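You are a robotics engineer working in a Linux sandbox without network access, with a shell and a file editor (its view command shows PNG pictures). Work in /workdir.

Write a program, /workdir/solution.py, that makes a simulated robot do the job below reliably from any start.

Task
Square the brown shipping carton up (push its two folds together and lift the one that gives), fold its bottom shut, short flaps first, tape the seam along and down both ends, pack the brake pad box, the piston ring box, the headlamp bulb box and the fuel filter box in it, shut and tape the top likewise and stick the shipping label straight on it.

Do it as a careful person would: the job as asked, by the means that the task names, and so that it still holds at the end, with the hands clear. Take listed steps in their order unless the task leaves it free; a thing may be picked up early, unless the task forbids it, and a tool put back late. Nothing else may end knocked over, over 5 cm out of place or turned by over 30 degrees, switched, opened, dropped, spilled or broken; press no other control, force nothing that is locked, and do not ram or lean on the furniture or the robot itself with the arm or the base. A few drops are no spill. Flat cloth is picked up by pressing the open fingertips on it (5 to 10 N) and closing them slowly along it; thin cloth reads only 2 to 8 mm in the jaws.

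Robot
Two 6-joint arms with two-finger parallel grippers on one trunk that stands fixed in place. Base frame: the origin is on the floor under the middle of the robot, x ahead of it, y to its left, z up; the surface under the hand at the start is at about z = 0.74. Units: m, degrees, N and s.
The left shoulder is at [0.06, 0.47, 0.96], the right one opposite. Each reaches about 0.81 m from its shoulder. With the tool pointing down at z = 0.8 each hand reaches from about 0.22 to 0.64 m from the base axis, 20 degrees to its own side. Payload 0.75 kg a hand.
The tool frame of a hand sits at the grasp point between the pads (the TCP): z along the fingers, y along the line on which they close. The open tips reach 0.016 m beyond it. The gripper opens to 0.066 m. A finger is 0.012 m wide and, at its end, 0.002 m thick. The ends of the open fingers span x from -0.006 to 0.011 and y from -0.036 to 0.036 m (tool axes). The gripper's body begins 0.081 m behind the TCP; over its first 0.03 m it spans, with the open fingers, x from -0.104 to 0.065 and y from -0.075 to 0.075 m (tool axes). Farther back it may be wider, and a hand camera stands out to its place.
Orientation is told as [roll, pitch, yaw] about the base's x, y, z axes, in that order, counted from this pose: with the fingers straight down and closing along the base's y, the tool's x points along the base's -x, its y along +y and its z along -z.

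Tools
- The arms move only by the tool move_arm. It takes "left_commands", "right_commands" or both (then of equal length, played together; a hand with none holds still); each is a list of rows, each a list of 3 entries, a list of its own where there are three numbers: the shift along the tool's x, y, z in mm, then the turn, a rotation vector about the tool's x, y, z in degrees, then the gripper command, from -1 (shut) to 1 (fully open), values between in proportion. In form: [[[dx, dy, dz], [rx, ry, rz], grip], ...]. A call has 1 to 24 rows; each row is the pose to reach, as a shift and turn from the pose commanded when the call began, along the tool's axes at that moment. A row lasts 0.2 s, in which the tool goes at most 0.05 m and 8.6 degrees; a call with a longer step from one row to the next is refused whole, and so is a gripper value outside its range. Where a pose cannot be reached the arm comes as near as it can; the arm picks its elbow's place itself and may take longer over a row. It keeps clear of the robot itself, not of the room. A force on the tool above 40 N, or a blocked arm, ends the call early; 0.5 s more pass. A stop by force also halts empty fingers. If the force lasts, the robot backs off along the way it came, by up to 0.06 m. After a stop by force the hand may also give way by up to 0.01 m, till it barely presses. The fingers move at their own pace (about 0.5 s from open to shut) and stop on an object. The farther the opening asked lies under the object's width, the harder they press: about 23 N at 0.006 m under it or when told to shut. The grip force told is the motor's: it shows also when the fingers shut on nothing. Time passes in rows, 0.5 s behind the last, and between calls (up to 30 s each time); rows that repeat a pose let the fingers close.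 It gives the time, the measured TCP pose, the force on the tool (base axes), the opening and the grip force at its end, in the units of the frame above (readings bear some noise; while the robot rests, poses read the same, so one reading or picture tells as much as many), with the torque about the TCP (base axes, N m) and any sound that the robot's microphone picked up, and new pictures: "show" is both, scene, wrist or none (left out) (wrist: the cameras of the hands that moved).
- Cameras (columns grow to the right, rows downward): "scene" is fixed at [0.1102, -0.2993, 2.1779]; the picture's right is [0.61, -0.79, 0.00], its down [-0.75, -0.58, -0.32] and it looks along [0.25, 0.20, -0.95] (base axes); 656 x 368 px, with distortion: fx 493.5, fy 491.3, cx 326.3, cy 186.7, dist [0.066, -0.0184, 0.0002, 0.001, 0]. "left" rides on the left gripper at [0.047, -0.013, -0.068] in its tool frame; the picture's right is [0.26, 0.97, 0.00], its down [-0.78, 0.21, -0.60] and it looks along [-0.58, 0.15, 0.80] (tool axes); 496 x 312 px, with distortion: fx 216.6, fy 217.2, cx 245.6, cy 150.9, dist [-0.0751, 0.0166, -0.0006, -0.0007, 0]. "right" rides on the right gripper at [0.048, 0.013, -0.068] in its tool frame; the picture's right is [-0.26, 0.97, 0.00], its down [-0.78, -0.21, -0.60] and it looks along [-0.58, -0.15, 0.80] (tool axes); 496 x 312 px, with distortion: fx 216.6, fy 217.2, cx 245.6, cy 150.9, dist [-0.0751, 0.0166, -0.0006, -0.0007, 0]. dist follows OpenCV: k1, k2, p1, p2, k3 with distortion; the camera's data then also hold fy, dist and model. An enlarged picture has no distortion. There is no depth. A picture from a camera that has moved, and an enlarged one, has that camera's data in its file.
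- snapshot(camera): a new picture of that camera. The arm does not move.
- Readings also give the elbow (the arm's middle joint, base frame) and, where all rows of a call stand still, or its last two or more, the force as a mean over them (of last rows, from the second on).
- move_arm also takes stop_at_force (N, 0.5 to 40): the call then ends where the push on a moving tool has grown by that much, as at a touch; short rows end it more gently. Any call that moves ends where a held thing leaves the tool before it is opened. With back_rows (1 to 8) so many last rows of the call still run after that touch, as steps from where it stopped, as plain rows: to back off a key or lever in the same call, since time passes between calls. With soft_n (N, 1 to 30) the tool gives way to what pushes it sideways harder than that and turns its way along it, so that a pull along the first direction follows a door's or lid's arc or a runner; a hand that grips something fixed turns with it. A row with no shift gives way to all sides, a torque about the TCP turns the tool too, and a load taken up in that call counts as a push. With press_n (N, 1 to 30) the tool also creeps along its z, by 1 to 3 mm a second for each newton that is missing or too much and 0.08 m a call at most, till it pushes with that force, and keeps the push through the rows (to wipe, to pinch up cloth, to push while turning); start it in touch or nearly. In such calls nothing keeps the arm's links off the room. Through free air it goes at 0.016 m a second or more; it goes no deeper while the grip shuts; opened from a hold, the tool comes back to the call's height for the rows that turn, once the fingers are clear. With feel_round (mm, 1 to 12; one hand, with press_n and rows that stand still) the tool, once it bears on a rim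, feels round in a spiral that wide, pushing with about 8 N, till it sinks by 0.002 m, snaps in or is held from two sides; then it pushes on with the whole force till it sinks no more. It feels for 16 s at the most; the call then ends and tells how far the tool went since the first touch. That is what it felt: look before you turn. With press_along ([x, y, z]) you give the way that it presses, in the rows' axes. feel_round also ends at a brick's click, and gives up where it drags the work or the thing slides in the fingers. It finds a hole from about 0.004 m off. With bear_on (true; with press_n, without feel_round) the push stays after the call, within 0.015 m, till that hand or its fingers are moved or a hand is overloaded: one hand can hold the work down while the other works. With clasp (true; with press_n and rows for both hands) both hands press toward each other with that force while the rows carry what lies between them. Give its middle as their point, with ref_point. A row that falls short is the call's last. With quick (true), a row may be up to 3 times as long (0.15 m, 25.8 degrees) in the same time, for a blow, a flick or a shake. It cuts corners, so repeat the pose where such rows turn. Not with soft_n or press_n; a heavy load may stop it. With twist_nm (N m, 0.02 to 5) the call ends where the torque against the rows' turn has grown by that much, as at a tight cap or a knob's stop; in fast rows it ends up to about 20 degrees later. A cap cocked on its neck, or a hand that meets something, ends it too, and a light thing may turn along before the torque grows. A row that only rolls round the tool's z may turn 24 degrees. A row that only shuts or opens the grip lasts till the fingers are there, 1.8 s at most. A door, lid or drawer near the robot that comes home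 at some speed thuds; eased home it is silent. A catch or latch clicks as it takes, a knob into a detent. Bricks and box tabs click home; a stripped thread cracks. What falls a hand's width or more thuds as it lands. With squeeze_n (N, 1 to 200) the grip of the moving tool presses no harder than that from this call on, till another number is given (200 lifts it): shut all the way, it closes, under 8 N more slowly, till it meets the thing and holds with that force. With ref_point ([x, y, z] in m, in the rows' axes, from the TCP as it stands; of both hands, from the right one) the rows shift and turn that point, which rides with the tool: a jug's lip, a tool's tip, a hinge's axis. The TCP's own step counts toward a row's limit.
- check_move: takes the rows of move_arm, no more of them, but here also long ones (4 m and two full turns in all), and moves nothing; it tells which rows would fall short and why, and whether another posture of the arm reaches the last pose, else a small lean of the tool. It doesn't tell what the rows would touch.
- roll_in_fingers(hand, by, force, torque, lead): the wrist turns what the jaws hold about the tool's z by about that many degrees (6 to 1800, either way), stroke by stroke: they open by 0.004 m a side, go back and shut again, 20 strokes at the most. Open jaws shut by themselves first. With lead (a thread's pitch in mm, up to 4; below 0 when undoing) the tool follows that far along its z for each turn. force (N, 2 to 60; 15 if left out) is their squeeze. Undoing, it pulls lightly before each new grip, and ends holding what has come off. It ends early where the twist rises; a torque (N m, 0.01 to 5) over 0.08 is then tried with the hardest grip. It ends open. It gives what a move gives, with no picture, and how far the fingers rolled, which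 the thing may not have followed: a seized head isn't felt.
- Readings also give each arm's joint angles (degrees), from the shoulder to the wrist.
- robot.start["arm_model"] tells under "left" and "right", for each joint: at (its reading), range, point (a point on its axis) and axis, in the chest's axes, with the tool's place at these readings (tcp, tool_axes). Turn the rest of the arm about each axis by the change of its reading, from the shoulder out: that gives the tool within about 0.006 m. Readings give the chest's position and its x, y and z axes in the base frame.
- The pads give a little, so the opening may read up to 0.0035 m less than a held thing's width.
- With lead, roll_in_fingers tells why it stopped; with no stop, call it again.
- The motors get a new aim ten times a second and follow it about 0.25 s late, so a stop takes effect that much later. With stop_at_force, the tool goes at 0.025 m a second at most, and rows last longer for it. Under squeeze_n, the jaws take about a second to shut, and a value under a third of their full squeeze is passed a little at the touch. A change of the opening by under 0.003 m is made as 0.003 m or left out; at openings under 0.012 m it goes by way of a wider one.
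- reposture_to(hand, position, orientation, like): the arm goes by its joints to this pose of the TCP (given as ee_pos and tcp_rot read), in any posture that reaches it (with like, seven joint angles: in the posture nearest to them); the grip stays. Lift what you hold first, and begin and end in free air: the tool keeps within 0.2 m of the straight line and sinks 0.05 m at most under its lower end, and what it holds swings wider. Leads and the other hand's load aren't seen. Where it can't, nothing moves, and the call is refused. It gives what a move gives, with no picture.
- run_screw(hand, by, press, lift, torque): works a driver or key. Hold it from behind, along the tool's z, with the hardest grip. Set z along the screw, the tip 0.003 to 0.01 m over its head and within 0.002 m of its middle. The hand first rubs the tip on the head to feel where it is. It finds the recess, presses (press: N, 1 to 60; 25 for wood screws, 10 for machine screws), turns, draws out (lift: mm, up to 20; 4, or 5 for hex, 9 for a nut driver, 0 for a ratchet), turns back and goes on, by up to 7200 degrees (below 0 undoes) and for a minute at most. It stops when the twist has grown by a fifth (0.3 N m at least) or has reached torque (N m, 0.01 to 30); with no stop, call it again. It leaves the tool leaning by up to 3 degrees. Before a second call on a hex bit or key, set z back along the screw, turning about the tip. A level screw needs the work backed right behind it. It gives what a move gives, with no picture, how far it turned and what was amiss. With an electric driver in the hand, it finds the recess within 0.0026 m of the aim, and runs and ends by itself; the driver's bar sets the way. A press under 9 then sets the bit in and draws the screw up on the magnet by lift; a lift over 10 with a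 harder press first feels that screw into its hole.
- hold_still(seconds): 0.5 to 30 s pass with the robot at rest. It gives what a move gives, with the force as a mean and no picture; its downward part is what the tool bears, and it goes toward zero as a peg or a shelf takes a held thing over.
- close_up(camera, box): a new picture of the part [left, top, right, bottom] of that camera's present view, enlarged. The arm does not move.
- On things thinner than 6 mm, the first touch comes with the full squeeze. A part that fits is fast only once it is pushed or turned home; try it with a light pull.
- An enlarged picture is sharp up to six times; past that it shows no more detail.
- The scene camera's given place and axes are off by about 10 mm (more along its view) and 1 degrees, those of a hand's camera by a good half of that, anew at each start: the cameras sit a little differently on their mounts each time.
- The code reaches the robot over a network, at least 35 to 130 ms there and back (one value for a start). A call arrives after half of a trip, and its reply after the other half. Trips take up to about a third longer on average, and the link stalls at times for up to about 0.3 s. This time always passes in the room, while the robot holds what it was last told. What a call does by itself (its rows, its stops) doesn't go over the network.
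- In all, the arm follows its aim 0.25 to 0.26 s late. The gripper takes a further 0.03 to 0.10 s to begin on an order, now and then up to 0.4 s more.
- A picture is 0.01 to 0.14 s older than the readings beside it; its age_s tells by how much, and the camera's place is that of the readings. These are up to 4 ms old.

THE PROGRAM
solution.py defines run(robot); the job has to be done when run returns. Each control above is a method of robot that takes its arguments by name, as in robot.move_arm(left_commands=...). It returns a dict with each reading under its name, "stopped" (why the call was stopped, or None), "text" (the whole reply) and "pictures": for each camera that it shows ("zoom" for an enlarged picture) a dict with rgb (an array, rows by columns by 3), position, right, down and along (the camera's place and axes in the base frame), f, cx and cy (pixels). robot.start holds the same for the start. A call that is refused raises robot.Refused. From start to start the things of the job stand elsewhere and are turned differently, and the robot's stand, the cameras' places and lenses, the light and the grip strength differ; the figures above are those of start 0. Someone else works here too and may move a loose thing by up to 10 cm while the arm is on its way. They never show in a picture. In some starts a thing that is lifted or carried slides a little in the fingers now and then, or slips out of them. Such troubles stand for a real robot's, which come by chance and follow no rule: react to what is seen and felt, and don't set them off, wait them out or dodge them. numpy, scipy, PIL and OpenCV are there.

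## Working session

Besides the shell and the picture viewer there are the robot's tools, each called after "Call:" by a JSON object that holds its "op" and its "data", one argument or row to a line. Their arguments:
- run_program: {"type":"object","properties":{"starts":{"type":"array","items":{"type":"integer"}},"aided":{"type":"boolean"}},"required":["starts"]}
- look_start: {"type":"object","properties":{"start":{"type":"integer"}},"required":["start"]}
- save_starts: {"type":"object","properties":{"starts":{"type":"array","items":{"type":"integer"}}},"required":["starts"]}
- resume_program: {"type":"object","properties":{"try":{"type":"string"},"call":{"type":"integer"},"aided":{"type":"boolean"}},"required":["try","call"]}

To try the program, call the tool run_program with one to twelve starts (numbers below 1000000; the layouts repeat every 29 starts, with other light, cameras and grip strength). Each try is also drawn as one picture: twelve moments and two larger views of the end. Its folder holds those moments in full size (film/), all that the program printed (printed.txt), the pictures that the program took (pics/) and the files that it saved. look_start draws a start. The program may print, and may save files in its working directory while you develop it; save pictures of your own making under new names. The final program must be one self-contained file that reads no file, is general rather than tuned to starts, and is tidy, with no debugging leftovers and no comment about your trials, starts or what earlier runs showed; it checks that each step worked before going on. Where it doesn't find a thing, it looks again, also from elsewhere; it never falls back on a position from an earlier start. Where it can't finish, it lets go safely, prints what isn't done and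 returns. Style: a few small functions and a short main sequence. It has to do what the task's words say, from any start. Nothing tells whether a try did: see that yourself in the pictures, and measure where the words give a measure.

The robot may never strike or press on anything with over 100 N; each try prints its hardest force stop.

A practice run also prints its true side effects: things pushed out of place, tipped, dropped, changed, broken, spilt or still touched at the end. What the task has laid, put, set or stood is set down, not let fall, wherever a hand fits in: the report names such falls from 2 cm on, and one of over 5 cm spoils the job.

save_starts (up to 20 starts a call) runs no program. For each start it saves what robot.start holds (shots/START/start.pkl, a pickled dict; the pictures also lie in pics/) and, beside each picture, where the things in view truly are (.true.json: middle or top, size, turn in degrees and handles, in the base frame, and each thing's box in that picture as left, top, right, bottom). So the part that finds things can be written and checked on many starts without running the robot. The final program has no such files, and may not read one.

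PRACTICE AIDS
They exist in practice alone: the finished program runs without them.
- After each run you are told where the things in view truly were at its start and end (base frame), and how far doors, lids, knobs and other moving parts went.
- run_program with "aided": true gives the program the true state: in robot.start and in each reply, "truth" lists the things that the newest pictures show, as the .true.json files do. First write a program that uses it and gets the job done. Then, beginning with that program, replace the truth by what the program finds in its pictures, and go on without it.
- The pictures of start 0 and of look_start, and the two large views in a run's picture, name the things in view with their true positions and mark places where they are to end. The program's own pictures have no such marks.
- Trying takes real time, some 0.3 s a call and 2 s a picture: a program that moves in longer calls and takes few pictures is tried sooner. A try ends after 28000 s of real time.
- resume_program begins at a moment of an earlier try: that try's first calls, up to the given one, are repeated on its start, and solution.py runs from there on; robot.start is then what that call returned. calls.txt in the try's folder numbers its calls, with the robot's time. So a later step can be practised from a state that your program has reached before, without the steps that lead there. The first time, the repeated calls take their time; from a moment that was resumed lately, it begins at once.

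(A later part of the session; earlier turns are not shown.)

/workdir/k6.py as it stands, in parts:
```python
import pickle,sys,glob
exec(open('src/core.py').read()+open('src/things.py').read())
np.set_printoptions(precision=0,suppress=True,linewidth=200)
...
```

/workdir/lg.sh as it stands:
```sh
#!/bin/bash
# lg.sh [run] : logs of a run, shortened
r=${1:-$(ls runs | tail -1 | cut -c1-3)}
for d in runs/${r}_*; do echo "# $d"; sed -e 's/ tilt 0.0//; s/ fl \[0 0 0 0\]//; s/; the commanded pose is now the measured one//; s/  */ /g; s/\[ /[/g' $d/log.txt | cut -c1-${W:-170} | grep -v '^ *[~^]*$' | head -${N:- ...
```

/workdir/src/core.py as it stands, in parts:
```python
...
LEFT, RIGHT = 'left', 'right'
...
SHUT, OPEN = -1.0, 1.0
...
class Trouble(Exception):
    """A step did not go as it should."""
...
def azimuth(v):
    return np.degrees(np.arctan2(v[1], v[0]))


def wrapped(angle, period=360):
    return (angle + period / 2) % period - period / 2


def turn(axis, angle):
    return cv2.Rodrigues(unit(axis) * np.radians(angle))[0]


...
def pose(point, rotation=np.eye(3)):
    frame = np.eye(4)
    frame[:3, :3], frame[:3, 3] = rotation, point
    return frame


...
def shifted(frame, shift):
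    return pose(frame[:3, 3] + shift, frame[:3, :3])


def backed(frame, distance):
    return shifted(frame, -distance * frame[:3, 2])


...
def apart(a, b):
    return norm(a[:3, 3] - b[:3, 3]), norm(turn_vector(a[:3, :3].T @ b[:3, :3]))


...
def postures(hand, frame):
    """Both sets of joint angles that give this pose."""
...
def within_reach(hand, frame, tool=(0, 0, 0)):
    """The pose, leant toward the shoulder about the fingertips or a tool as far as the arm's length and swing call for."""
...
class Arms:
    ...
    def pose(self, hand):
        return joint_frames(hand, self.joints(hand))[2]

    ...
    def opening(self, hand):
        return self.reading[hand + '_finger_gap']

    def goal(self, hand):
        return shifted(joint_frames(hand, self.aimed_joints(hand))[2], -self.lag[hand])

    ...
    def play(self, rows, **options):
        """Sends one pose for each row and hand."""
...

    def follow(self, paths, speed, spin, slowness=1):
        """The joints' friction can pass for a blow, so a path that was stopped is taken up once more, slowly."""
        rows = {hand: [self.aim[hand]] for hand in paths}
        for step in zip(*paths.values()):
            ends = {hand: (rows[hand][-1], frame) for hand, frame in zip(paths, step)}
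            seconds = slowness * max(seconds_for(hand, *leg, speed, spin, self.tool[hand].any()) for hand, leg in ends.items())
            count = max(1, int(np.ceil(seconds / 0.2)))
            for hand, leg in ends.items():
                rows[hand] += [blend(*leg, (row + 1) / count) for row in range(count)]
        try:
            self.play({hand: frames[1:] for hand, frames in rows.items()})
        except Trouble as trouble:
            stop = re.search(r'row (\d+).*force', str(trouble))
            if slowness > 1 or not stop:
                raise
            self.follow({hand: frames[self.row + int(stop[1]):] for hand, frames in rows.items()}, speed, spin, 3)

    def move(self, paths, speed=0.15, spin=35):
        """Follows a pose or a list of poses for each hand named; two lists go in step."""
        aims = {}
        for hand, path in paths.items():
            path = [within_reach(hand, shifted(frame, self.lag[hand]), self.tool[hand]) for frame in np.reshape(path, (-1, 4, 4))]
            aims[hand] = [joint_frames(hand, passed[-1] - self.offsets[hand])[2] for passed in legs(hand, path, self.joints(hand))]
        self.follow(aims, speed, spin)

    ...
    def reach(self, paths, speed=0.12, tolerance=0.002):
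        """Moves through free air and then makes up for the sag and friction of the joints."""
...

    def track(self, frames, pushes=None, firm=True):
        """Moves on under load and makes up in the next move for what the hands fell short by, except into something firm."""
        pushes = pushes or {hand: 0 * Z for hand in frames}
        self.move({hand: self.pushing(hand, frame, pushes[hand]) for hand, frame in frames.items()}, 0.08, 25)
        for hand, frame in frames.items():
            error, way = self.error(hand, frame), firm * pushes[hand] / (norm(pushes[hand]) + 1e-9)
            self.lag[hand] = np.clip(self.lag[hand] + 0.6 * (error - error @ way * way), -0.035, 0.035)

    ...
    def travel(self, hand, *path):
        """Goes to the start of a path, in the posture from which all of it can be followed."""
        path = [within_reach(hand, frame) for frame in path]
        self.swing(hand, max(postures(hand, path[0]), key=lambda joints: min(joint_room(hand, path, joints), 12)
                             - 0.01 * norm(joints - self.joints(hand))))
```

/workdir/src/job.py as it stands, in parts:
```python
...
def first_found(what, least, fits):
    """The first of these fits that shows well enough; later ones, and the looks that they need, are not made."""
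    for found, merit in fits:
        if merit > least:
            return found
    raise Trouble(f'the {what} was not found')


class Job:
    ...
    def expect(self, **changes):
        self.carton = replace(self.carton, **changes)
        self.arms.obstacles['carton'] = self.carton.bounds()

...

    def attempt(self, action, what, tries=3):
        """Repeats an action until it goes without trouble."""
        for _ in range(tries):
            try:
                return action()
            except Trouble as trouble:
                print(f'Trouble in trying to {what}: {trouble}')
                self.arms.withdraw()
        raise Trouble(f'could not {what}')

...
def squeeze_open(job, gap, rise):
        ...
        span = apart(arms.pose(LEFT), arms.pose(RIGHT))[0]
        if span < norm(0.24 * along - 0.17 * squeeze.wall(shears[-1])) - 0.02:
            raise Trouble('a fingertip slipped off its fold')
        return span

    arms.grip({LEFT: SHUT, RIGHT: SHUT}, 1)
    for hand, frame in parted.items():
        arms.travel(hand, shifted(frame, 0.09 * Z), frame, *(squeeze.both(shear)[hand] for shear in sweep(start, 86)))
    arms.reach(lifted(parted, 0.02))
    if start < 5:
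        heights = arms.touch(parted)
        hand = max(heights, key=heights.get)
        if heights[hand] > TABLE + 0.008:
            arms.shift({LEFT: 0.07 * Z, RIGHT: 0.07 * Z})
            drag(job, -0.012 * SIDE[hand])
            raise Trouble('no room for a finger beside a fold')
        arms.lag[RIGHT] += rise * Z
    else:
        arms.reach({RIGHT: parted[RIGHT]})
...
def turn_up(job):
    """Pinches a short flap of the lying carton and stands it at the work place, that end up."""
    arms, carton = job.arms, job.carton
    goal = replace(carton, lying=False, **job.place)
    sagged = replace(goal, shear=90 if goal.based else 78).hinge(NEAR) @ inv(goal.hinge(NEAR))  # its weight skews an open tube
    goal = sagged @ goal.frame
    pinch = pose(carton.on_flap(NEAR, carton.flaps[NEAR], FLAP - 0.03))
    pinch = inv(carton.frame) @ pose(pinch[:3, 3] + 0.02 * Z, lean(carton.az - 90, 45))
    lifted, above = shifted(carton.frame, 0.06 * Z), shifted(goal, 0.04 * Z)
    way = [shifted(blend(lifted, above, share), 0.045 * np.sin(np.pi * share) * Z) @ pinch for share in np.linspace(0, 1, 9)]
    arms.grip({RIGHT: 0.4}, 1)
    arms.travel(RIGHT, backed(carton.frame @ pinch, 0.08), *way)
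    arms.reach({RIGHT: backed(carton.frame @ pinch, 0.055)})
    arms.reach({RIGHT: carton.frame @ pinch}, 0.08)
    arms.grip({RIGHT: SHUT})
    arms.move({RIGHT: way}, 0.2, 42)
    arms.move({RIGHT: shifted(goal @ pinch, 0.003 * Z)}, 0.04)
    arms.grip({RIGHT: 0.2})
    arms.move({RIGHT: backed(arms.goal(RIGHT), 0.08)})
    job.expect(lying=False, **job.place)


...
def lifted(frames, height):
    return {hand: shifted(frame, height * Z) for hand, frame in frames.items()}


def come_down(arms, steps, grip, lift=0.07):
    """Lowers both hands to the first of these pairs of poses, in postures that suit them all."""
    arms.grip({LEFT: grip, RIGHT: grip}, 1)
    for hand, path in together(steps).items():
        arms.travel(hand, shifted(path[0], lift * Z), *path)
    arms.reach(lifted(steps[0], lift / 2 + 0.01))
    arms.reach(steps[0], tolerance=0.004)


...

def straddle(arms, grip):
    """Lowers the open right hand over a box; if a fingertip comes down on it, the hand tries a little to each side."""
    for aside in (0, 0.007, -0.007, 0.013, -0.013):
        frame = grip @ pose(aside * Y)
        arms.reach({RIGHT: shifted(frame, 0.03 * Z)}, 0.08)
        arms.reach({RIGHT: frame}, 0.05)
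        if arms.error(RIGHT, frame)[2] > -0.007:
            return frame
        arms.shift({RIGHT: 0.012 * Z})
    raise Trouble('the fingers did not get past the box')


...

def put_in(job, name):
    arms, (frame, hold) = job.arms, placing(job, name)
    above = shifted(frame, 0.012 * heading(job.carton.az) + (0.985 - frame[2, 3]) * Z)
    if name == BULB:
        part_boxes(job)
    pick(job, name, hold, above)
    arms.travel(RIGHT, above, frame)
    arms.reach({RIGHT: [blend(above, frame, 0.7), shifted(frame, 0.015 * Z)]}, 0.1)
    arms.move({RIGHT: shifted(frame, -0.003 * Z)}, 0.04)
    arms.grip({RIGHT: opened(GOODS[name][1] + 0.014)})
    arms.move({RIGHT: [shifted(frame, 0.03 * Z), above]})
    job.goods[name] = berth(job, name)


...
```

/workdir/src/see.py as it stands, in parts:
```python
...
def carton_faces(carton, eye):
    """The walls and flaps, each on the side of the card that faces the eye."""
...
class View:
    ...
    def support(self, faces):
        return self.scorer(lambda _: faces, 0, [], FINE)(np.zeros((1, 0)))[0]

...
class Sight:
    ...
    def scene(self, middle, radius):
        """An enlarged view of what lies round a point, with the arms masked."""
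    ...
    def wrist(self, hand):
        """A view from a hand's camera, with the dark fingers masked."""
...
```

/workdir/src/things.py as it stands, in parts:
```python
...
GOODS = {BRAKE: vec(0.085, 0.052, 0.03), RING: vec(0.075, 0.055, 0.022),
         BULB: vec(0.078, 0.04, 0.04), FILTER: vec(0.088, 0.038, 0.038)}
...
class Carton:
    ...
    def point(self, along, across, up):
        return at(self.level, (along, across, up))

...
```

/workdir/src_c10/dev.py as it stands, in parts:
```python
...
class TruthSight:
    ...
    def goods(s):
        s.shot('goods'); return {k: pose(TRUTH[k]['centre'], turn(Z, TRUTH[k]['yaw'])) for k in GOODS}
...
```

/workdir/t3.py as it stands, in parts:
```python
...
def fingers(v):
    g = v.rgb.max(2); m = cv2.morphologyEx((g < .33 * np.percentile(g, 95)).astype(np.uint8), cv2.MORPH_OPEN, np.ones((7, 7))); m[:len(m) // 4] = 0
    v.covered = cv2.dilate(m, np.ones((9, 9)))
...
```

```bash
cd /workdir && W=200 ./lg.sh
```

```text
# runs/134_start3
== 12 one 486 t=820
 488 (0.375,0.011) az 43 sh 92 based fl [4 0 -24 -26] m 52 
 496 brake pad box [434 -427] 163 m 11 err [-1 -3 0] 0
 498 L [17 213 396] F[-2 -1 0] g40 R [-286 -321 108] F[1 -2 1] g66 (0.374,0.014) az 43 sh 92 based fl [1 1 -24 -24] inbox [52 4 137] z[0.01 0.01 -1. ] box [0 -3 0] q[10 1 117 0 63 23] d[0.3 -0.6 -0.1 
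 501 R [-255 -365 4] F[1 0 2] g66 inbox [-1 0 33] z[-0.25 -0. -0.97] box [27 10 0] q[10 15 125 -14 28 40] d[0.2 -0.5 0.6 -0.9 -0.5 0.9]
 503 R [-256 -364 0] F[1 0 2] g66 inbox [0 0 29] z[-0.25 0. -0.97] box [27 10 0] q[10 15 125 -15 27 40] d[0.2 -0.4 0.5 -0.9 -0.5 1.1]
 NOTE 504 stopped in row 4 (right hand): the force on the tool passed its limit at 54 N (the readings are from after the stop)
 505 R [-255 -366 -10] F[-1 1 5] g66 inbox [-2 0 19] z[-0.27 -0. -0.96] box [25 10 0] q[10 17 126 -17 24 43] d[0.1 -0.1 0.1 -0.1 0.1 0.1]
 NOTE 506 stopped in row 6 (right hand): the force on the tool passed its limit at 40 N (the readings are from after the stop)
 507 inbox [-3 0 18] z[-0.28 0. -0.96] box [23 9 0] q[11 17 126 -19 24 46] d[0. -0.2 0.2 0. -0. 0. ]
on.py", line 273, in play
 self.call('move_arm', rows, **commands, **options)
 File "solution.py", line 261, in call
 raise Trouble(self.reading['stopped'])
<run_path>.Trouble: stopped in row 6 (right hand): the force on the tool passed its limit at 40 N (the readings are from after the stop)
== end call 507 t 844.2
```

```bash
cd /workdir && python3 - <<'EOF'
p='src/core.py'; s=open(p).read()
s=s.replace("def follow(self, paths, speed, spin, slowness=1):","def follow(self, paths, speed, spin, slowness=1, **options):")
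s=s.replace("self.play({hand: frames[1:] for hand, frames in rows.items()})","self.play({hand: frames[1:] for hand, frames in rows.items()}, **options)")
s=s.replace("if slowness > 1 or not stop:","if options or slowness > 1 or not stop:")
s=s.replace("def move(self, paths, speed=0.15, spin=35):","def move(self, paths, speed=0.15, spin=35, **options):")
s=s.replace("self.follow(aims, speed, spin)","self.follow(aims, speed, spin, **options)")
s=s.replace('''    def track(self''','''    def approach(self, paths):
        """Goes the last way to a thing slowly, and stops if it is met too soon."""
        self.move(paths, 0.04, stop_at_force=20)

    def track(self''')
open(p,'w').write(s)
p='src/job.py'; s=open(p).read()
a=s.index('def straddle('); b=s.index('def put_in(')
s=s[:a]+'''def straddle(job, name, hold):
    """Lowers the open right hand round a box, once a look from just above finds it between the fingers."""
    arms = job.arms
    for _ in range(3):
        box = job.goods[name]
        arms.reach({RIGHT: shifted(box @ hold, 0.04 * Z)}, 0.08)
        seen = first_found(name, 2.5, [job.sight.wrist(RIGHT).box(name, box[2, 3] - GOODS[name][2] / 2)])
        job.goods[name] = pose(seen[:3, 3], box[:3, :3] @ turn(Z, wrapped(azimuth(seen[:3, 0]) - azimuth(box[:3, 0]), 180)))
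        if np.less(apart(box, job.goods[name]), (0.006, 5)).all():
            arms.reach({RIGHT: shifted(job.goods[name] @ hold, 0.025 * Z)}, 0.08)
            return arms.approach({RIGHT: job.goods[name] @ hold})
    raise Trouble(f'the {name} does not keep its place')


def pick(job, name, hold, destination):
    def effort(box):
        grip = shifted(box @ hold, 0.03 * Z)
        return 20 * apart(grip, within_reach(RIGHT, grip))[1] + norm(postures(RIGHT, grip)[0] - postures(RIGHT, destination)[0])

    arms = job.arms
    box = job.goods[name] = min((job.goods[name] @ pose(0 * Z, turn(Z, az)) for az in (0, 180)), key=effort)
    arms.grip({RIGHT: OPEN}, 1)
    arms.travel(RIGHT, shifted(box @ hold, 0.09 * Z), box @ hold)
    straddle(job, name, hold)
    arms.grip({RIGHT: SHUT}, 5)
    if abs(arms.opening(RIGHT) - GOODS[name][1]) > 0.007:
        arms.grip({RIGHT: OPEN})
        raise Trouble(f'the fingers missed the {name}')
    arms.move({RIGHT: shifted(arms.goal(RIGHT), 0.1 * Z)})


'''+s[b:]
s=s.replace('''    def attempt(self''','''    def confirm(self):
        """With the hands about to take hold, checks that nobody has moved the carton."""
        view = self.sight.scene(self.carton.point(0, 0, 0), 0.3)
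        carton, merit = view.carton(self.carton)
        if apart(carton.level, self.carton.level)[0] > 0.012 and merit > 5 + view.support(carton_faces(self.carton, view.eye)):
            self.expect(**vars(carton))
            raise Trouble('the carton was moved')

    def attempt(self''')
s=s.replace('''def come_down(arms, steps, grip, lift=0.07):
    """Lowers both hands to the first of these pairs of poses, in postures that suit them all."""
''','''def come_down(job, steps, grip, lift=0.07):
    """Lowers both hands to the first of these pairs of poses, in postures that suit them all."""
    arms = job.arms
''').replace("come_down(arms,","come_down(job,")
s=s.replace('''    arms.reach(lifted(steps[0], lift / 2 + 0.01))
''','''    arms.reach(lifted(steps[0], lift / 2 + 0.01))
    job.confirm()
''')
s=s.replace('''    arms.reach({RIGHT: backed(carton.frame @ pinch, 0.055)})
''','''    arms.reach({RIGHT: backed(carton.frame @ pinch, 0.055)})
    job.confirm()
''')
s=s.replace('''    arms.reach(lifted(parted, 0.02))
''','''    arms.reach(lifted(parted, 0.02))
    job.confirm()
''')
open(p,'w').write(s)
EOF
./b.py -s -r 132 12
```

```text
resume 132_start3 call 482
```

Call:
{"op": "resume_program", "data": {
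  "try": "132_start3",
  "call": 482,
  "aided": true
}}

```text
start 3: the program ran to its end; ended at 1462 s after 444 calls; force stops 0; side effects: none; picture: runs/135_start3/film.png
truly, at the start (base frame, m): brake pad box middle [0.435, -0.424, 0.764], turned -17.0 degrees; brown shipping carton inside top [0.37, -0.008, 0.828], turned -96.0 degrees; piston ring box middle [0.412, -0.522, 0.76], turned -10.0 degrees; headlamp bulb box middle [0.581, -0.458, 0.769], turned -12.0 degrees; fuel filter box middle [0.558, -0.556, 0.768], turned -15.0 degrees; shipping label middle [0.504, 0.413, 0.824], turned -92.0 degrees; brown shipping carton left bottom flap middle [0.328, 0.032, 0.749], turned to 0.0 degrees (shut 90.0, open 0.0); brown shipping carton front bottom flap middle [0.321, -0.003, 0.742], turned to 0.0 degrees (shut 90.0, open 0.0); brown shipping carton left wall middle [0.418, 0.022, 0.749], turned to 2.0 degrees (shut 90.0, open 0.0); brown shipping carton left top flap middle [0.507, 0.013, 0.749], turned to 0.0 degrees (shut 90.0, open 0.0); brown shipping carton front top flap middle [0.508, -0.022, 0.742], turned to 0.0 degrees (shut 90.0, open 0.0); brown shipping carton back bottom flap middle [0.304, -0.172, 0.752], turned to 0.0 degrees (shut 90.0, open 0.0); brown shipping carton back wall middle [0.397, -0.182, 0.752], turned to 178.0 degrees (shut 90.0, open 0.0); brown shipping carton right wall middle [0.393, -0.217, 0.745], turned to 2.0 degrees (shut 90.0, open 0.0); brown shipping carton back top flap middle [0.49, -0.191, 0.752], turned to 0.0 degrees (shut 90.0, open 0.0); spares board middle [0.507, -0.492, 0.75], turned -103.0 degrees
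truly, at the end (base frame, m): brown shipping carton middle [0.429, -0.056, 0.792], turned -136.0 degrees; shipping label middle [0.345, 0.035, 0.845], turned 134.0 degrees; brown shipping carton left top flap middle [0.425, 0.058, 0.838], turned to 91.1 degrees (shut 90.0, open 0.0); brown shipping carton back top flap middle [0.335, 0.034, 0.843], turned to 90.3 degrees (shut 90.0, open 0.0); brown shipping carton front top flap middle [0.399, -0.025, 0.843], turned to 90.2 degrees (shut 90.0, open 0.0); brown shipping carton left wall middle [0.455, 0.089, 0.792], turned to 88.1 degrees (shut 90.0, open 0.0); brown shipping carton back wall middle [0.305, 0.066, 0.792], turned to 91.9 degrees (shut 90.0, open 0.0); red tape gun middle [0.453, 0.258, 0.778], turned -6.0 degrees; brown shipping carton right top flap middle [0.309, -0.049, 0.839], turned to 90.1 degrees (shut 90.0, open 0.0); tape board middle [0.442, 0.333, 0.75], turned -92.0 degrees; brown shipping carton right wall middle [0.279, -0.079, 0.792], turned to 88.1 degrees (shut 90.0, open 0.0); label feeder middle [0.531, 0.412, 0.786], turned -92.0 degrees; carton leaflet middle [0.746, -0.088, 0.873], turned -99.0 degrees
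truly, parts that move: brown shipping carton left bottom flap turns from 90 (shut) to 0 (open) degrees: 0 at the start, 0 to 89.8 on the way, 89.7 at the end; brown shipping carton front bottom flap turns from 90 (shut) to 0 (open) degrees: 0 at the start, 0 to 90.1 on the way, 90 at the end; brown shipping carton left wall turns from 90 (shut) to 0 (open) degrees: 2 at the start, 2 to 88.1 on the way, 88.1 at the end; brown shipping carton left top flap turns from 90 (shut) to 0 (open) degrees: 0 at the start, 0 to 153.6 on the way, 91.1 at the end; brown shipping carton front top flap turns from 90 (shut) to 0 (open) degrees: 0 at the start, -23.7 to 90.4 on the way, 90.2 at the end; brown shipping carton back bottom flap turns from 90 (shut) to 0 (open) degrees: 0 at the start, 0 to 90.1 on the way, 90 at the end; brown shipping carton back wall turns from 90 (shut) to 0 (open) degrees: 178 at the start, 91.9 to 178 on the way, 91.9 at the end; brown shipping carton right wall turns from 90 (shut) to 0 (open) degrees: 2 at the start, 2 to 88.1 on the way, 88.1 at the end
```

```bash
cd /workdir && N=120 ./lg.sh
```

```text
# runs/135_start3
== 12 pack 486 t=820
 488 (0.375,0.011) az 43 sh 92 based fl [4 0 -24 -26] m 52 
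 496 brake pad box [434 -427] 162 m 11 err [-1 -3 0] -1
 502 brake pad box [403 -430] 164 m 5 err [-2 -1 0] -1
 507 brake pad box [404 -431] 165 m 8 err [-1 -2 0] 0
 524 (0.375,0.011) az 43 sh 92 based fl [4 1 -25 -26] m 52 pad [2 -40 -31] y1
 528 brake pad box [405 -19] 43 m 7 err [1 -2 1] -1
 539 piston ring box [411 -524] 170 m 7 err [-1 -2 0] 0
 547 piston ring box [411 -523] 170 m 7 err [-1 -1 0] 0
 564 (0.375,0.011) az 43 sh 92 based fl [4 0 -25 -25] m 53 pad [2 -40 -31] y1 ring [1 43 -35] y-1
 568 piston ring box [346 39] 41 m 6 err [0 -4 1] -1
 579 headlamp bulb box [580 -462] 167 m 10 err [-1 -4 0] -1
 599 headlamp bulb box [580 -460] 168 m 7 err [-1 -2 0] 0
 615 (0.373,0.007) az 43 sh 92 based fl [3 1 -24 -26] m 53 pad [5 -56 -31] y0 ring [5 60 -36] y0 t3 bulb [6 2 -27] y0 t3
 619 headlamp bulb box [376 9] 43 m 5 err [0 -4 2] 0
 622 (0.372,0.007) az 43 sh 92 based fl [4 0 -24 -25] m 53 pad [6 -56 -31] y0 ring [5 60 -36] y0 t3 bulb [7 2 -27] y0 t3
 630 fuel filter box [558 -558] 165 m 9 err [0 -2 0] 0
 638 fuel filter box [556 -558] 164 m 9 err [-2 -2 0] -1
 653 (0.373,0.007) az 43 sh 92 based fl [4 1 -25 -25] m 54 pad [5 -56 -31] y0 ring [5 60 -36] y0 t3 bulb [7 2 -27] y0 t3 filter [3 2 11] y89 t3
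 657 fuel filter box [372 8] 135 m 7 err [-1 -3 3] 3
== 13 fold_short_flaps 657 t=1084
 685 (0.369,0.004) az 43 sh 92 based fl [91 95 -24 -25] m 54 pad [6 -57 -31] y0 ring [5 60 -36] y0 t3 bulb [6 2 -28] y0 t3 filter [3 3 11] y89 t3
== 14 fold_long_flaps 685 t=1130
 687 (0.369,0.004) az 43 sh 92 based fl [90 95 -24 -26] m 54 pad [6 -57 -31] y0 ring [5 60 -36] y0 t3 bulb [7 2 -28] y0 t3 filter [3 3 11] y89 t3
 720 (0.368,0.004) az 43 sh 92 based m 19 pad [7 -57 -31] y0 ring [5 59 -37] y0 t3 bulb [7 1 -28] y0 t3 filter [3 2 11] y89 t3
 730 (0.367,0.004) az 43 sh 92 based fl [90 90 90 86] m 15 pad [8 -58 -31] y0 ring [5 59 -37] y0 t3 bulb [8 1 -28] y0 t3 filter [4 2 11] y89 t3
== 15 take_gun 730 t=1197
 737 tape gun [346 250] -5 m 15 err [-5 -1 0] 0
== 16 tape_seam 745 t=1230
 held err: nominal [2 1 -12] fit [2 1 -12]
 held err: nominal [5 1 -19] fit [5 1 -19]
 held err: nominal [2 12 -5] fit [2 12 -5]
 held err: nominal [-2 8 -9] fit [-2 8 -9]
== 17 put_gun_back 869 t=1364
 877 tape gun [357 247] -6 m 24 err [165 400 -269] -85
== 18 take_label 877 t=1381
 879 label [501 408] -1 m 24 err [-3 -5 0] 1
 886 label [502 413] -2 m 11 err [-2 0 0] 0
== 19 stick_label 899 t=1425
 926 (0.367,0.001) az 44 sh 92 based fl [89 90 90 86] m 18 pad [6 -56 -31] y0 ring [5 60 -37] y0 t3 bulb [6 2 -28] y0 t3 filter [2 2 11] y89 t3
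== end call 926 t 1459.7
```

```bash
cd /workdir && ls && wc -l src/*.py && cat b.py && cat src/core.py
```

```text
__pycache__
b.py
br.py
cal1.py
ctx.py
dry.py
dry2.py
dryhooks.py
e1.py
e10.py
e11.py
e12.py
e13.py
e14.py
e15.py
e16.py
e17.py
e18.py
e19.py
e2.py
e20.py
e21.py
e3.py
e4.py
e5.py
e6.py
e7.py
e8.py
e9.py
ev1.py
ev1.sh
ev2.py
fix.py
id1.py
id2.py
id3.py
k1.py
k2.py
k3.py
k4.py
k5.py
k6.py
lay.py
lg.sh
lib.py
mk.sh
mont.py
pics
rect.py
rooms.py
runs
sheet.py
shots
solution.py
src
src_c10
src_c8
src_c9
start0
t1.py
t10.py
t11.py
t2.py
t3.py
t4.py
t5.py
t6.py
t7.py
t8.py
t9.py
v
x1.py
x10.py
x11.py
x12.py
x13.py
x14.py
x15.py
x1t.py
x2.py
x3.py
x4.py
x5.py
x6.py
x7.py
x8.py
x9.py
  414 src/core.py
  195 src/dev.py
  767 src/job.py
  342 src/see.py
   71 src/things.py
 1789 total
#!/usr/bin/env python3
"""Builds solution.py for development: b.py [-r RUN[:START] STEP] [-l LAST] [-v step,step] [-c CHUNK] [-s] [-p] [-x extra.py]"""
import argparse, glob, pickle, base64, os
a = argparse.ArgumentParser(); a.add_argument('-r', nargs=2); a.add_argument('-l', type=int, default=99); a.add_argument('-v', default='none'); a.add_argument('-c', type=int, default=24)
a.add_argument('-s', action='store_true'); a.add_argument('-p', action='store_true'); a.add_argument('-x'); a.add_argument('-o', default='solution.py'); a = a.parse_args()
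R = lambda f: open('/workdir/src/' + f).read() if os.path.exists('/workdir/src/' + f) else ''
head = f'\nVERBOSE, CHUNK, LAST, SAVE, USE_TRUTH = {a.v.split(",")!r}, {a.c}, {a.l}, {a.s}, {not a.p}\n'
if a.r:
    n, _, st = a.r[0].partition(":"); d = glob.glob(f"/workdir/runs/{int(n):03d}_" + (f"start{st}" if st else "*"))[0]; f = open(d + '/state.pkl', 'rb'); got = None
    while True:
        try: s = pickle.load(f)
        except EOFError: break
        if s['k'] == int(a.r[1]): got = s
    head += 'STATE = ' + repr(base64.b64encode(pickle.dumps(got))) + '\n'; print('resume', os.path.basename(d), 'call', got['n'])
open('/workdir/' + a.o, 'w').write(R('core.py') + R('things.py') + R('see.py') + R('job.py') + head + R('dev.py') + (open(a.x).read() if a.x else ''))
"""Squares up a shipping carton, tapes its bottom, packs it, tapes its top and labels it.

Lengths are in metres, angles in degrees and poses are 4 x 4 matrices in the base frame.
A hand's pose is that of the point between its fingertips.
"""
import re
from contextlib import suppress
from dataclasses import dataclass, replace
from functools import cached_property
from itertools import cycle, groupby, product

import cv2
import numpy as np
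from numpy.linalg import inv, norm
from scipy.ndimage import map_coordinates
from scipy.optimize import least_squares
from scipy.spatial import KDTree
from scipy.spatial.transform import Rotation

X, Y, Z = np.eye(3)
LEFT, RIGHT = 'left', 'right'
SIDE = {LEFT: 1, RIGHT: -1}
SHUT, OPEN = -1.0, 1.0
TABLE = 0.74
DOWN = np.diag([-1.0, 1.0, -1.0])


class Trouble(Exception):
    """A step did not go as it should."""


# ---------------------------------------------------------------- geometry

def vec(*values):
    return np.array(values, float)


def unit(v):
    return v / norm(v)


def heading(az):
    return np.transpose([np.cos(np.radians(az)), np.sin(np.radians(az)), 0 * az])


def azimuth(v):
    return np.degrees(np.arctan2(v[1], v[0]))


def wrapped(angle, period=360):
    return (angle + period / 2) % period - period / 2


def turn(axis, angle):
    return cv2.Rodrigues(unit(axis) * np.radians(angle))[0]


def turn_vector(rotation):
    return Rotation.from_matrix(rotation).as_rotvec(degrees=True)


def lean(az, tilt, roll=0):
    """Fingers `tilt` off straight down toward `az`; with no roll they close level, camera below."""
    return turn(Z, az) @ turn(Y, -tilt) @ DOWN @ turn(Z, roll)


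def pose(point, rotation=np.eye(3)):
    frame = np.eye(4)
    frame[:3, :3], frame[:3, 3] = rotation, point
    return frame


def at(frame, points):
    return np.asarray(points, float) @ frame[:3, :3].T + frame[:3, 3]


def shifted(frame, shift):
    return pose(frame[:3, 3] + shift, frame[:3, :3])


def backed(frame, distance):
    return shifted(frame, -distance * frame[:3, 2])


def turned(frame, pivot, axis, angle):
    return pose(pivot, turn(axis, angle)) @ shifted(frame, -pivot)


def nudge(values):
    """A frame from a shift and a rotation vector."""
    return pose(values[:3], cv2.Rodrigues(np.radians(values[3:]))[0])


def blend(a, b, share):
    rotation = cv2.Rodrigues(np.radians(turn_vector(a[:3, :3].T @ b[:3, :3])) * share)[0]
    return pose(a[:3, 3] + share * (b[:3, 3] - a[:3, 3]), a[:3, :3] @ rotation)


def apart(a, b):
    return norm(a[:3, 3] - b[:3, 3]), norm(turn_vector(a[:3, :3].T @ b[:3, :3]))


def sweep(first, last, step=10):
    return np.linspace(first, last, int(abs(last - first) / step) + 2)


def box_distance(points, frame, half):
    beyond = np.abs(at(inv(frame), points)) - half
    return norm(np.maximum(beyond, 0), axis=-1) + np.minimum(beyond.max(-1), 0)


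# ---------------------------------------------------------------- the arms

SHOULDER = {hand: vec(0.06, 0.47 * side, 0.96) for hand, side in SIDE.items()}
UPPER_ARM, FOREARM, HAND, TIP, REACH = vec(0.06, 0, 0.3), 0.3, 0.216, 0.016, 0.59
LOWEST, HIGHEST = vec(-175, -104, 2, -175, -105, -175), vec(175, 70, 178, 175, 126, 175)
STIFFNESS = vec(80, 210, 210, 25, 80, 8)  # N m per radian
SAG, MOST_GIVE = 0.006, 0.062
HAND_BALLS = np.array([(0, y, z, r) for y, z, r in ((0, -0.16, 0.04), (0, -0.216, 0.04))]
                      + [(0, s * y, z, r) for s in (-1, 1) for y, z, r in
                         ((0.03, -0.008, 0.008), (0.03, -0.055, 0.02), (0.055, -0.118, 0.028))]
                      + [(-0.08, 0, -0.115, 0.028), (0.04, 0, -0.115, 0.028)])


def joint_frames(hand, joints):
    """Each joint's axis and a point on it, and the hand's pose."""
    roll = -SIDE[hand] * Z
    point, rotation, axes, points = SHOULDER[hand], np.eye(3), [], []
    links = (0 * Z, UPPER_ARM, FOREARM * Z, 0 * Z, 0 * Z, HAND * Z)
    for angle, axis, link in zip(joints, (roll, Y, Y, roll, Y, roll), links):
        axes.append(rotation @ axis)
        points.append(point)
        rotation = rotation @ turn(axis, angle)
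        point = point + rotation @ link
    return np.array(axes), np.array(points), pose(point, rotation)


def arm_balls(hand, joints):
    """Centres and radii of balls that fill the arm."""
    _, points, frame = joint_frames(hand, joints)
    links = np.vstack([np.linspace(points[k], points[k + 1], 6) for k in (1, 2)])
    return np.vstack([links, at(frame, HAND_BALLS[:, :3])]), np.r_[[0.045] * len(links), HAND_BALLS[:, 3]]


def postures(hand, frame):
    """Both sets of joint angles that give this pose."""
    side, upper = SIDE[hand], norm(UPPER_ARM)
    wrist = frame[:3, 3] - HAND * frame[:3, 2] - SHOULDER[hand]
    span = min(norm(wrist), upper + FOREARM - 1e-6)
    rise = np.arctan2(norm(wrist[:2]), wrist[2]) - np.arccos((upper ** 2 + span ** 2 - FOREARM ** 2) / (2 * upper * span))
    bend = np.arccos((span ** 2 - upper ** 2 - FOREARM ** 2) / (2 * upper * FOREARM))
    crank = np.arctan2(UPPER_ARM[0], UPPER_ARM[2])
    arm = vec(-side * azimuth(wrist), np.degrees(rise - crank), np.degrees(bend + crank))
    rest = (turn(Z, azimuth(wrist)) @ turn(Y, arm[1] + arm[2])).T @ frame[:3, :3]
    first, last = -side * azimuth(rest[:, 2]), -side * azimuth(rest[2] * vec(-1, 1, 1))
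    pitch = np.degrees(np.arccos(np.clip(rest[2, 2], -1, 1)))
    return np.r_[arm, first, pitch, last], np.r_[arm, wrapped(first + 180), -pitch, wrapped(last + 180)]


def following(hand, frame, joints):
    """The posture for this pose that a smooth move from these joint angles ends in."""
    return joints + min((wrapped(other - joints) for other in postures(hand, frame)), key=norm)


def legs(hand, path, joints):
    """For each leg of a path begun in this posture, the postures that it passes."""
    for frame in path:
        start, passed = joint_frames(hand, joints)[2], []
        for share in np.linspace(0, 1, int(apart(start, frame)[1] / 15) + 2)[1:]:
            joints = following(hand, blend(start, frame, share), joints)
            passed.append(joints)
        yield passed


def joint_room(hand, path, joints):
    """How far the joints stay from their limits along a path begun in this posture."""
    passed = np.vstack([*legs(hand, path, joints)])
    return min((passed - LOWEST).min(), (HIGHEST - passed).min())


def stretch(hand, frame):
    return norm(backed(frame, HAND)[:3, 3] - SHOULDER[hand])


def seconds_for(hand, a, b, speed, spin, laden):
    """A nearly straight arm has to bend slowly, or the friction of its elbow reads as a blow."""
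    spans = stretch(hand, a), stretch(hand, b)
    bending = np.interp(max(spans) + 0.035 * laden, (0.53, 0.57, 0.59, 0.62), (0.25, 0.06, 0.025, 0.015))
    return max(*np.divide(apart(a, b), (speed, spin)), np.ptp(spans) / bending)


def within_reach(hand, frame, tool=(0, 0, 0)):
    """The pose, leant toward the shoulder about the fingertips or a tool as far as the arm's length and swing call for."""
    pivot = at(frame, tool)
    axis, best, least = np.cross(SHOULDER[hand] - pivot, pivot - backed(frame, HAND)[:3, 3]), frame, np.inf
    for angle in range(60):
        leant = turned(frame, pivot, axis, angle)
        excess = 1000 * max(stretch(hand, leant) - REACH, 0) + max(postures(hand, leant)[0][1] + 4 - HIGHEST[1], 0)
        if excess >= least:
            break
        best, least = leant, excess
    return best


def raised(joints, angle):
    """The posture lifted at the shoulder, but not so far that the wrist comes over it."""
    wrist = turn(Y, joints[1]) @ (UPPER_ARM + turn(Y, joints[2]) @ Z * FOREARM)
    return joints - vec(0, np.clip(np.degrees(np.arctan2(wrist[0], wrist[2])) - 25, 0, angle), 0, 0, 0, 0)


def between(route):
    """Postures a few degrees apart along a way through these."""
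    return route[:1] + [joints for a, b in zip(route, route[1:])
                        for joints in np.linspace(a, b, int(np.ceil(np.abs(b - a).max() / 6)) + 1)[1:]]


def opened(width):
    """The gripper command for this opening."""
    return min(OPEN, width / 0.033 - 1)


class Arms:
    """Moves the hands along paths of poses and keeps track of what they were told."""

    def __init__(self, robot):
        self.robot, self.reading, self.heard, self.row = robot, robot.start, '', 0
        self.grips = {hand: OPEN for hand in SIDE}
        self.offsets = {hand: np.zeros(6) for hand in SIDE}  # by how much the joints truly lie beyond their readings
        self.aim = {hand: self.read_pose(hand) for hand in SIDE}  # the last command, as the readings would give it
        self.lag = {hand: SAG * Z for hand in SIDE}
        self.tool = {hand: 0 * Z for hand in SIDE}  # the point of each hand that is steered and that pushes
        self.obstacles = {}

    def read_pose(self, hand):
        rotation = Rotation.from_euler('xyz', self.reading[hand + '_tcp_rot'], degrees=True).as_matrix()
        return backed(pose(self.reading[hand + '_ee_pos'], rotation @ DOWN), -TIP)

    def joints(self, hand):
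        return np.delete(self.reading[hand + '_joint angles'], 2) + self.offsets[hand]

    def pose(self, hand):
        return joint_frames(hand, self.joints(hand))[2]

    def aimed_joints(self, hand):
        return following(hand, self.aim[hand], self.joints(hand)) + self.offsets[hand]

    def opening(self, hand):
        return self.reading[hand + '_finger_gap']

    def goal(self, hand):
        return shifted(joint_frames(hand, self.aimed_joints(hand))[2], -self.lag[hand])

    def error(self, hand, goal):
        return at(goal, self.tool[hand]) - at(self.pose(hand), self.tool[hand])

    def call(self, name, hands, **arguments):
        self.reading = getattr(self.robot, name)(**arguments)
        self.heard += ' '.join(line for line in self.reading['text'].splitlines() if line.startswith('heard'))
        if self.reading['stopped']:
            self.aim.update({hand: self.read_pose(hand) for hand in hands})
            raise Trouble(self.reading['stopped'])

    def play(self, rows, **options):
        """Sends one pose for each row and hand."""
        for self.row in range(0, len(next(iter(rows.values()))), 24):
            commands = {}
            for hand, frames in rows.items():
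                start, frames = inv(backed(self.aim[hand], TIP)), frames[self.row:self.row + 24]
                steps = [start @ backed(frame, TIP) for frame in frames]
                commands[hand + '_commands'] = [
                    [(1000 * step[:3, 3]).tolist(), turn_vector(step[:3, :3]).tolist(), self.grips[hand]] for step in steps]
                self.aim[hand] = frames[-1]
            self.call('move_arm', rows, **commands, **options)

    def follow(self, paths, speed, spin, slowness=1, **options):
        """The joints' friction can pass for a blow, so a path that was stopped is taken up once more, slowly."""
        rows = {hand: [self.aim[hand]] for hand in paths}
        for step in zip(*paths.values()):
            ends = {hand: (rows[hand][-1], frame) for hand, frame in zip(paths, step)}
            seconds = slowness * max(seconds_for(hand, *leg, speed, spin, self.tool[hand].any()) for hand, leg in ends.items())
            count = max(1, int(np.ceil(seconds / 0.2)))
            for hand, leg in ends.items():
                rows[hand] += [blend(*leg, (row + 1) / count) for row in range(count)]
        try:
            self.play({hand: frames[1:] for hand, frames in rows.items()}, **options)
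        except Trouble as trouble:
            stop = re.search(r'row (\d+).*force', str(trouble))
            if options or slowness > 1 or not stop:
                raise
            self.follow({hand: frames[self.row + int(stop[1]):] for hand, frames in rows.items()}, speed, spin, 3)

    def move(self, paths, speed=0.15, spin=35, **options):
        """Follows a pose or a list of poses for each hand named; two lists go in step."""
        aims = {}
        for hand, path in paths.items():
            path = [within_reach(hand, shifted(frame, self.lag[hand]), self.tool[hand]) for frame in np.reshape(path, (-1, 4, 4))]
            aims[hand] = [joint_frames(hand, passed[-1] - self.offsets[hand])[2] for passed in legs(hand, path, self.joints(hand))]
        self.follow(aims, speed, spin, **options)

    def relax(self, hands=SIDE):
        self.lag.update({hand: SAG * Z for hand in hands})

    def shift(self, shifts, speed=0.15):
        """Moves from where the hands are, whatever they were pressing toward."""
        self.relax(shifts)
        self.move({hand: [self.pose(hand), shifted(self.pose(hand), shift)] for hand, shift in shifts.items()}, speed)

    def reach(self, paths, speed=0.12, tolerance=0.002):
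        """Moves through free air and then makes up for the sag and friction of the joints."""
        self.move(paths, speed)
        goals = {hand: self.goal(hand) for hand in paths}
        for hand in paths:
            if apart(self.aim[hand], self.read_pose(hand))[0] > 0.04:  # rows are relative, and the robot has lost their origin
                self.reposture(hand, self.aimed_joints(hand))
        for _ in range(3):
            errors = {hand: self.error(hand, goal) for hand, goal in goals.items()}
            errors = {hand: error for hand, error in errors.items() if norm(error) > tolerance}
            if not errors:
                break
            for hand, error in errors.items():
                self.lag[hand] = np.clip(self.lag[hand] + 0.8 * error, (-0.015, -0.015, -0.001), (0.015, 0.015, 0.025))
            self.move({hand: goals[hand] for hand in errors})

    def approach(self, paths):
        """Goes the last way to a thing slowly, and stops if it is met too soon."""
        self.move(paths, 0.04, stop_at_force=20)

    def track(self, frames, pushes=None, firm=True):
        """Moves on under load and makes up in the next move for what the hands fell short by, except into something firm."""
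        pushes = pushes or {hand: 0 * Z for hand in frames}
        self.move({hand: self.pushing(hand, frame, pushes[hand]) for hand, frame in frames.items()}, 0.08, 25)
        for hand, frame in frames.items():
            error, way = self.error(hand, frame), firm * pushes[hand] / (norm(pushes[hand]) + 1e-9)
            self.lag[hand] = np.clip(self.lag[hand] + 0.6 * (error - error @ way * way), -0.035, 0.035)

    def touch(self, frames):
        """Sets fingertips down on what lies at these poses and gives the heights at which they came to rest."""
        for hand in frames:
            self.lag[hand][2] = SAG
        self.move({hand: self.pushing(hand, frame, -7 * Z) for hand, frame in frames.items()}, 0.03)
        return {hand: self.pose(hand)[2, 3] for hand in frames}

    def wait(self, seconds):
        self.play({hand: [self.aim[hand]] * round(seconds / 0.2) for hand in SIDE})

    def withdraw(self):
        """Draws both hands back from whatever they were at, and up."""
        self.relax()
        for hand in SIDE:
            frame = self.pose(hand)
            rise = np.clip(TABLE + 0.33 - frame[2, 3], 0, 0.12)
            eased = shifted(frame, 0.05 * rise * Z)
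            with suppress(Trouble):
                self.move({hand: [eased, backed(eased, rise / 2), shifted(backed(eased, rise / 2), rise * Z)]}, 0.08)

    def pushing(self, hand, frame, force):
        """The pose to aim for so that the soft joints push with this force at `frame`."""
        frame = within_reach(hand, frame, self.tool[hand])
        axes, points, _ = joint_frames(hand, following(hand, frame, self.joints(hand)))
        levers = np.cross(axes, frame[:3, 3] - points)
        give = np.cross(axes, at(frame, self.tool[hand]) - points) @ force / STIFFNESS
        give *= min(1, MOST_GIVE / (norm(give @ levers) + 1e-9))
        return pose(frame[:3, 3] + give @ levers, cv2.Rodrigues(give @ axes)[0] @ frame[:3, :3])

    def grip(self, grips, rows=3, **options):
        self.grips.update({hand: float(grip) for hand, grip in grips.items()})
        self.play({hand: [self.aim[hand]] * rows for hand in grips}, **options)

    def clearance(self, hand, route):
        """The least room between the arm and its surroundings on a way through these postures."""
        centres, radii = (np.concatenate(part) for part in zip(*(arm_balls(hand, joints) for joints in between(route))))
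        other = LEFT if hand == RIGHT else RIGHT
        others, other_radii = arm_balls(other, self.joints(other))
        room = [box_distance(centres, *box) for box in self.obstacles.values()]
        room.append((norm(centres[:, None] - others, axis=-1) - other_radii).min(1))
        return (np.min(room, axis=0) - radii).min()

    def reposture(self, hand, joints):
        joints = joints - self.offsets[hand]
        frame = joint_frames(hand, joints)[2]
        angles = Rotation.from_matrix(frame[:3, :3] @ DOWN).as_euler('xyz', degrees=True)
        try:
            self.call('reposture_to', [hand], hand=hand, position=backed(frame, TIP)[:3, 3].tolist(),
                      orientation=angles.tolist(), like=np.insert(joints, 2, 0).tolist())
        except self.robot.Refused as refusal:
            raise Trouble(str(refusal))
        self.aim[hand] = frame

    def swing(self, hand, goal):
        """Goes by the joints to a posture, lifting the arm over what lies between."""
        start = self.joints(hand)
        if np.allclose(start, goal):
            return
        enough = min(0.04, self.clearance(hand, [start]), self.clearance(hand, [goal])) - 0.004
        best, room = None, -np.inf
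        for up, down in sorted(product((0, 12, 25, 40, 60), repeat=2), key=sum):
            route = [start, raised(start, up), raised(goal, down), goal]
            if room < enough and (found := self.clearance(hand, route)) > room:
                best, room = route, found
        self.relax([hand])
        # Rows cannot steer the wrist where it is straight, so that part is left to the joints.
        for straight, part in groupby(between(best)[1:], key=lambda joints: abs(joints[4]) < 15):
            part = list(part)
            if straight:
                for joints in part[::-6][::-1]:
                    self.reposture(hand, joints)
            else:
                self.move({hand: [joint_frames(hand, joints)[2] for joints in part]}, 0.24, 42)

    def travel(self, hand, *path):
        """Goes to the start of a path, in the posture from which all of it can be followed."""
        path = [within_reach(hand, frame) for frame in path]
        self.swing(hand, max(postures(hand, path[0]), key=lambda joints: min(joint_room(hand, path, joints), 12)
                             - 0.01 * norm(joints - self.joints(hand))))
```

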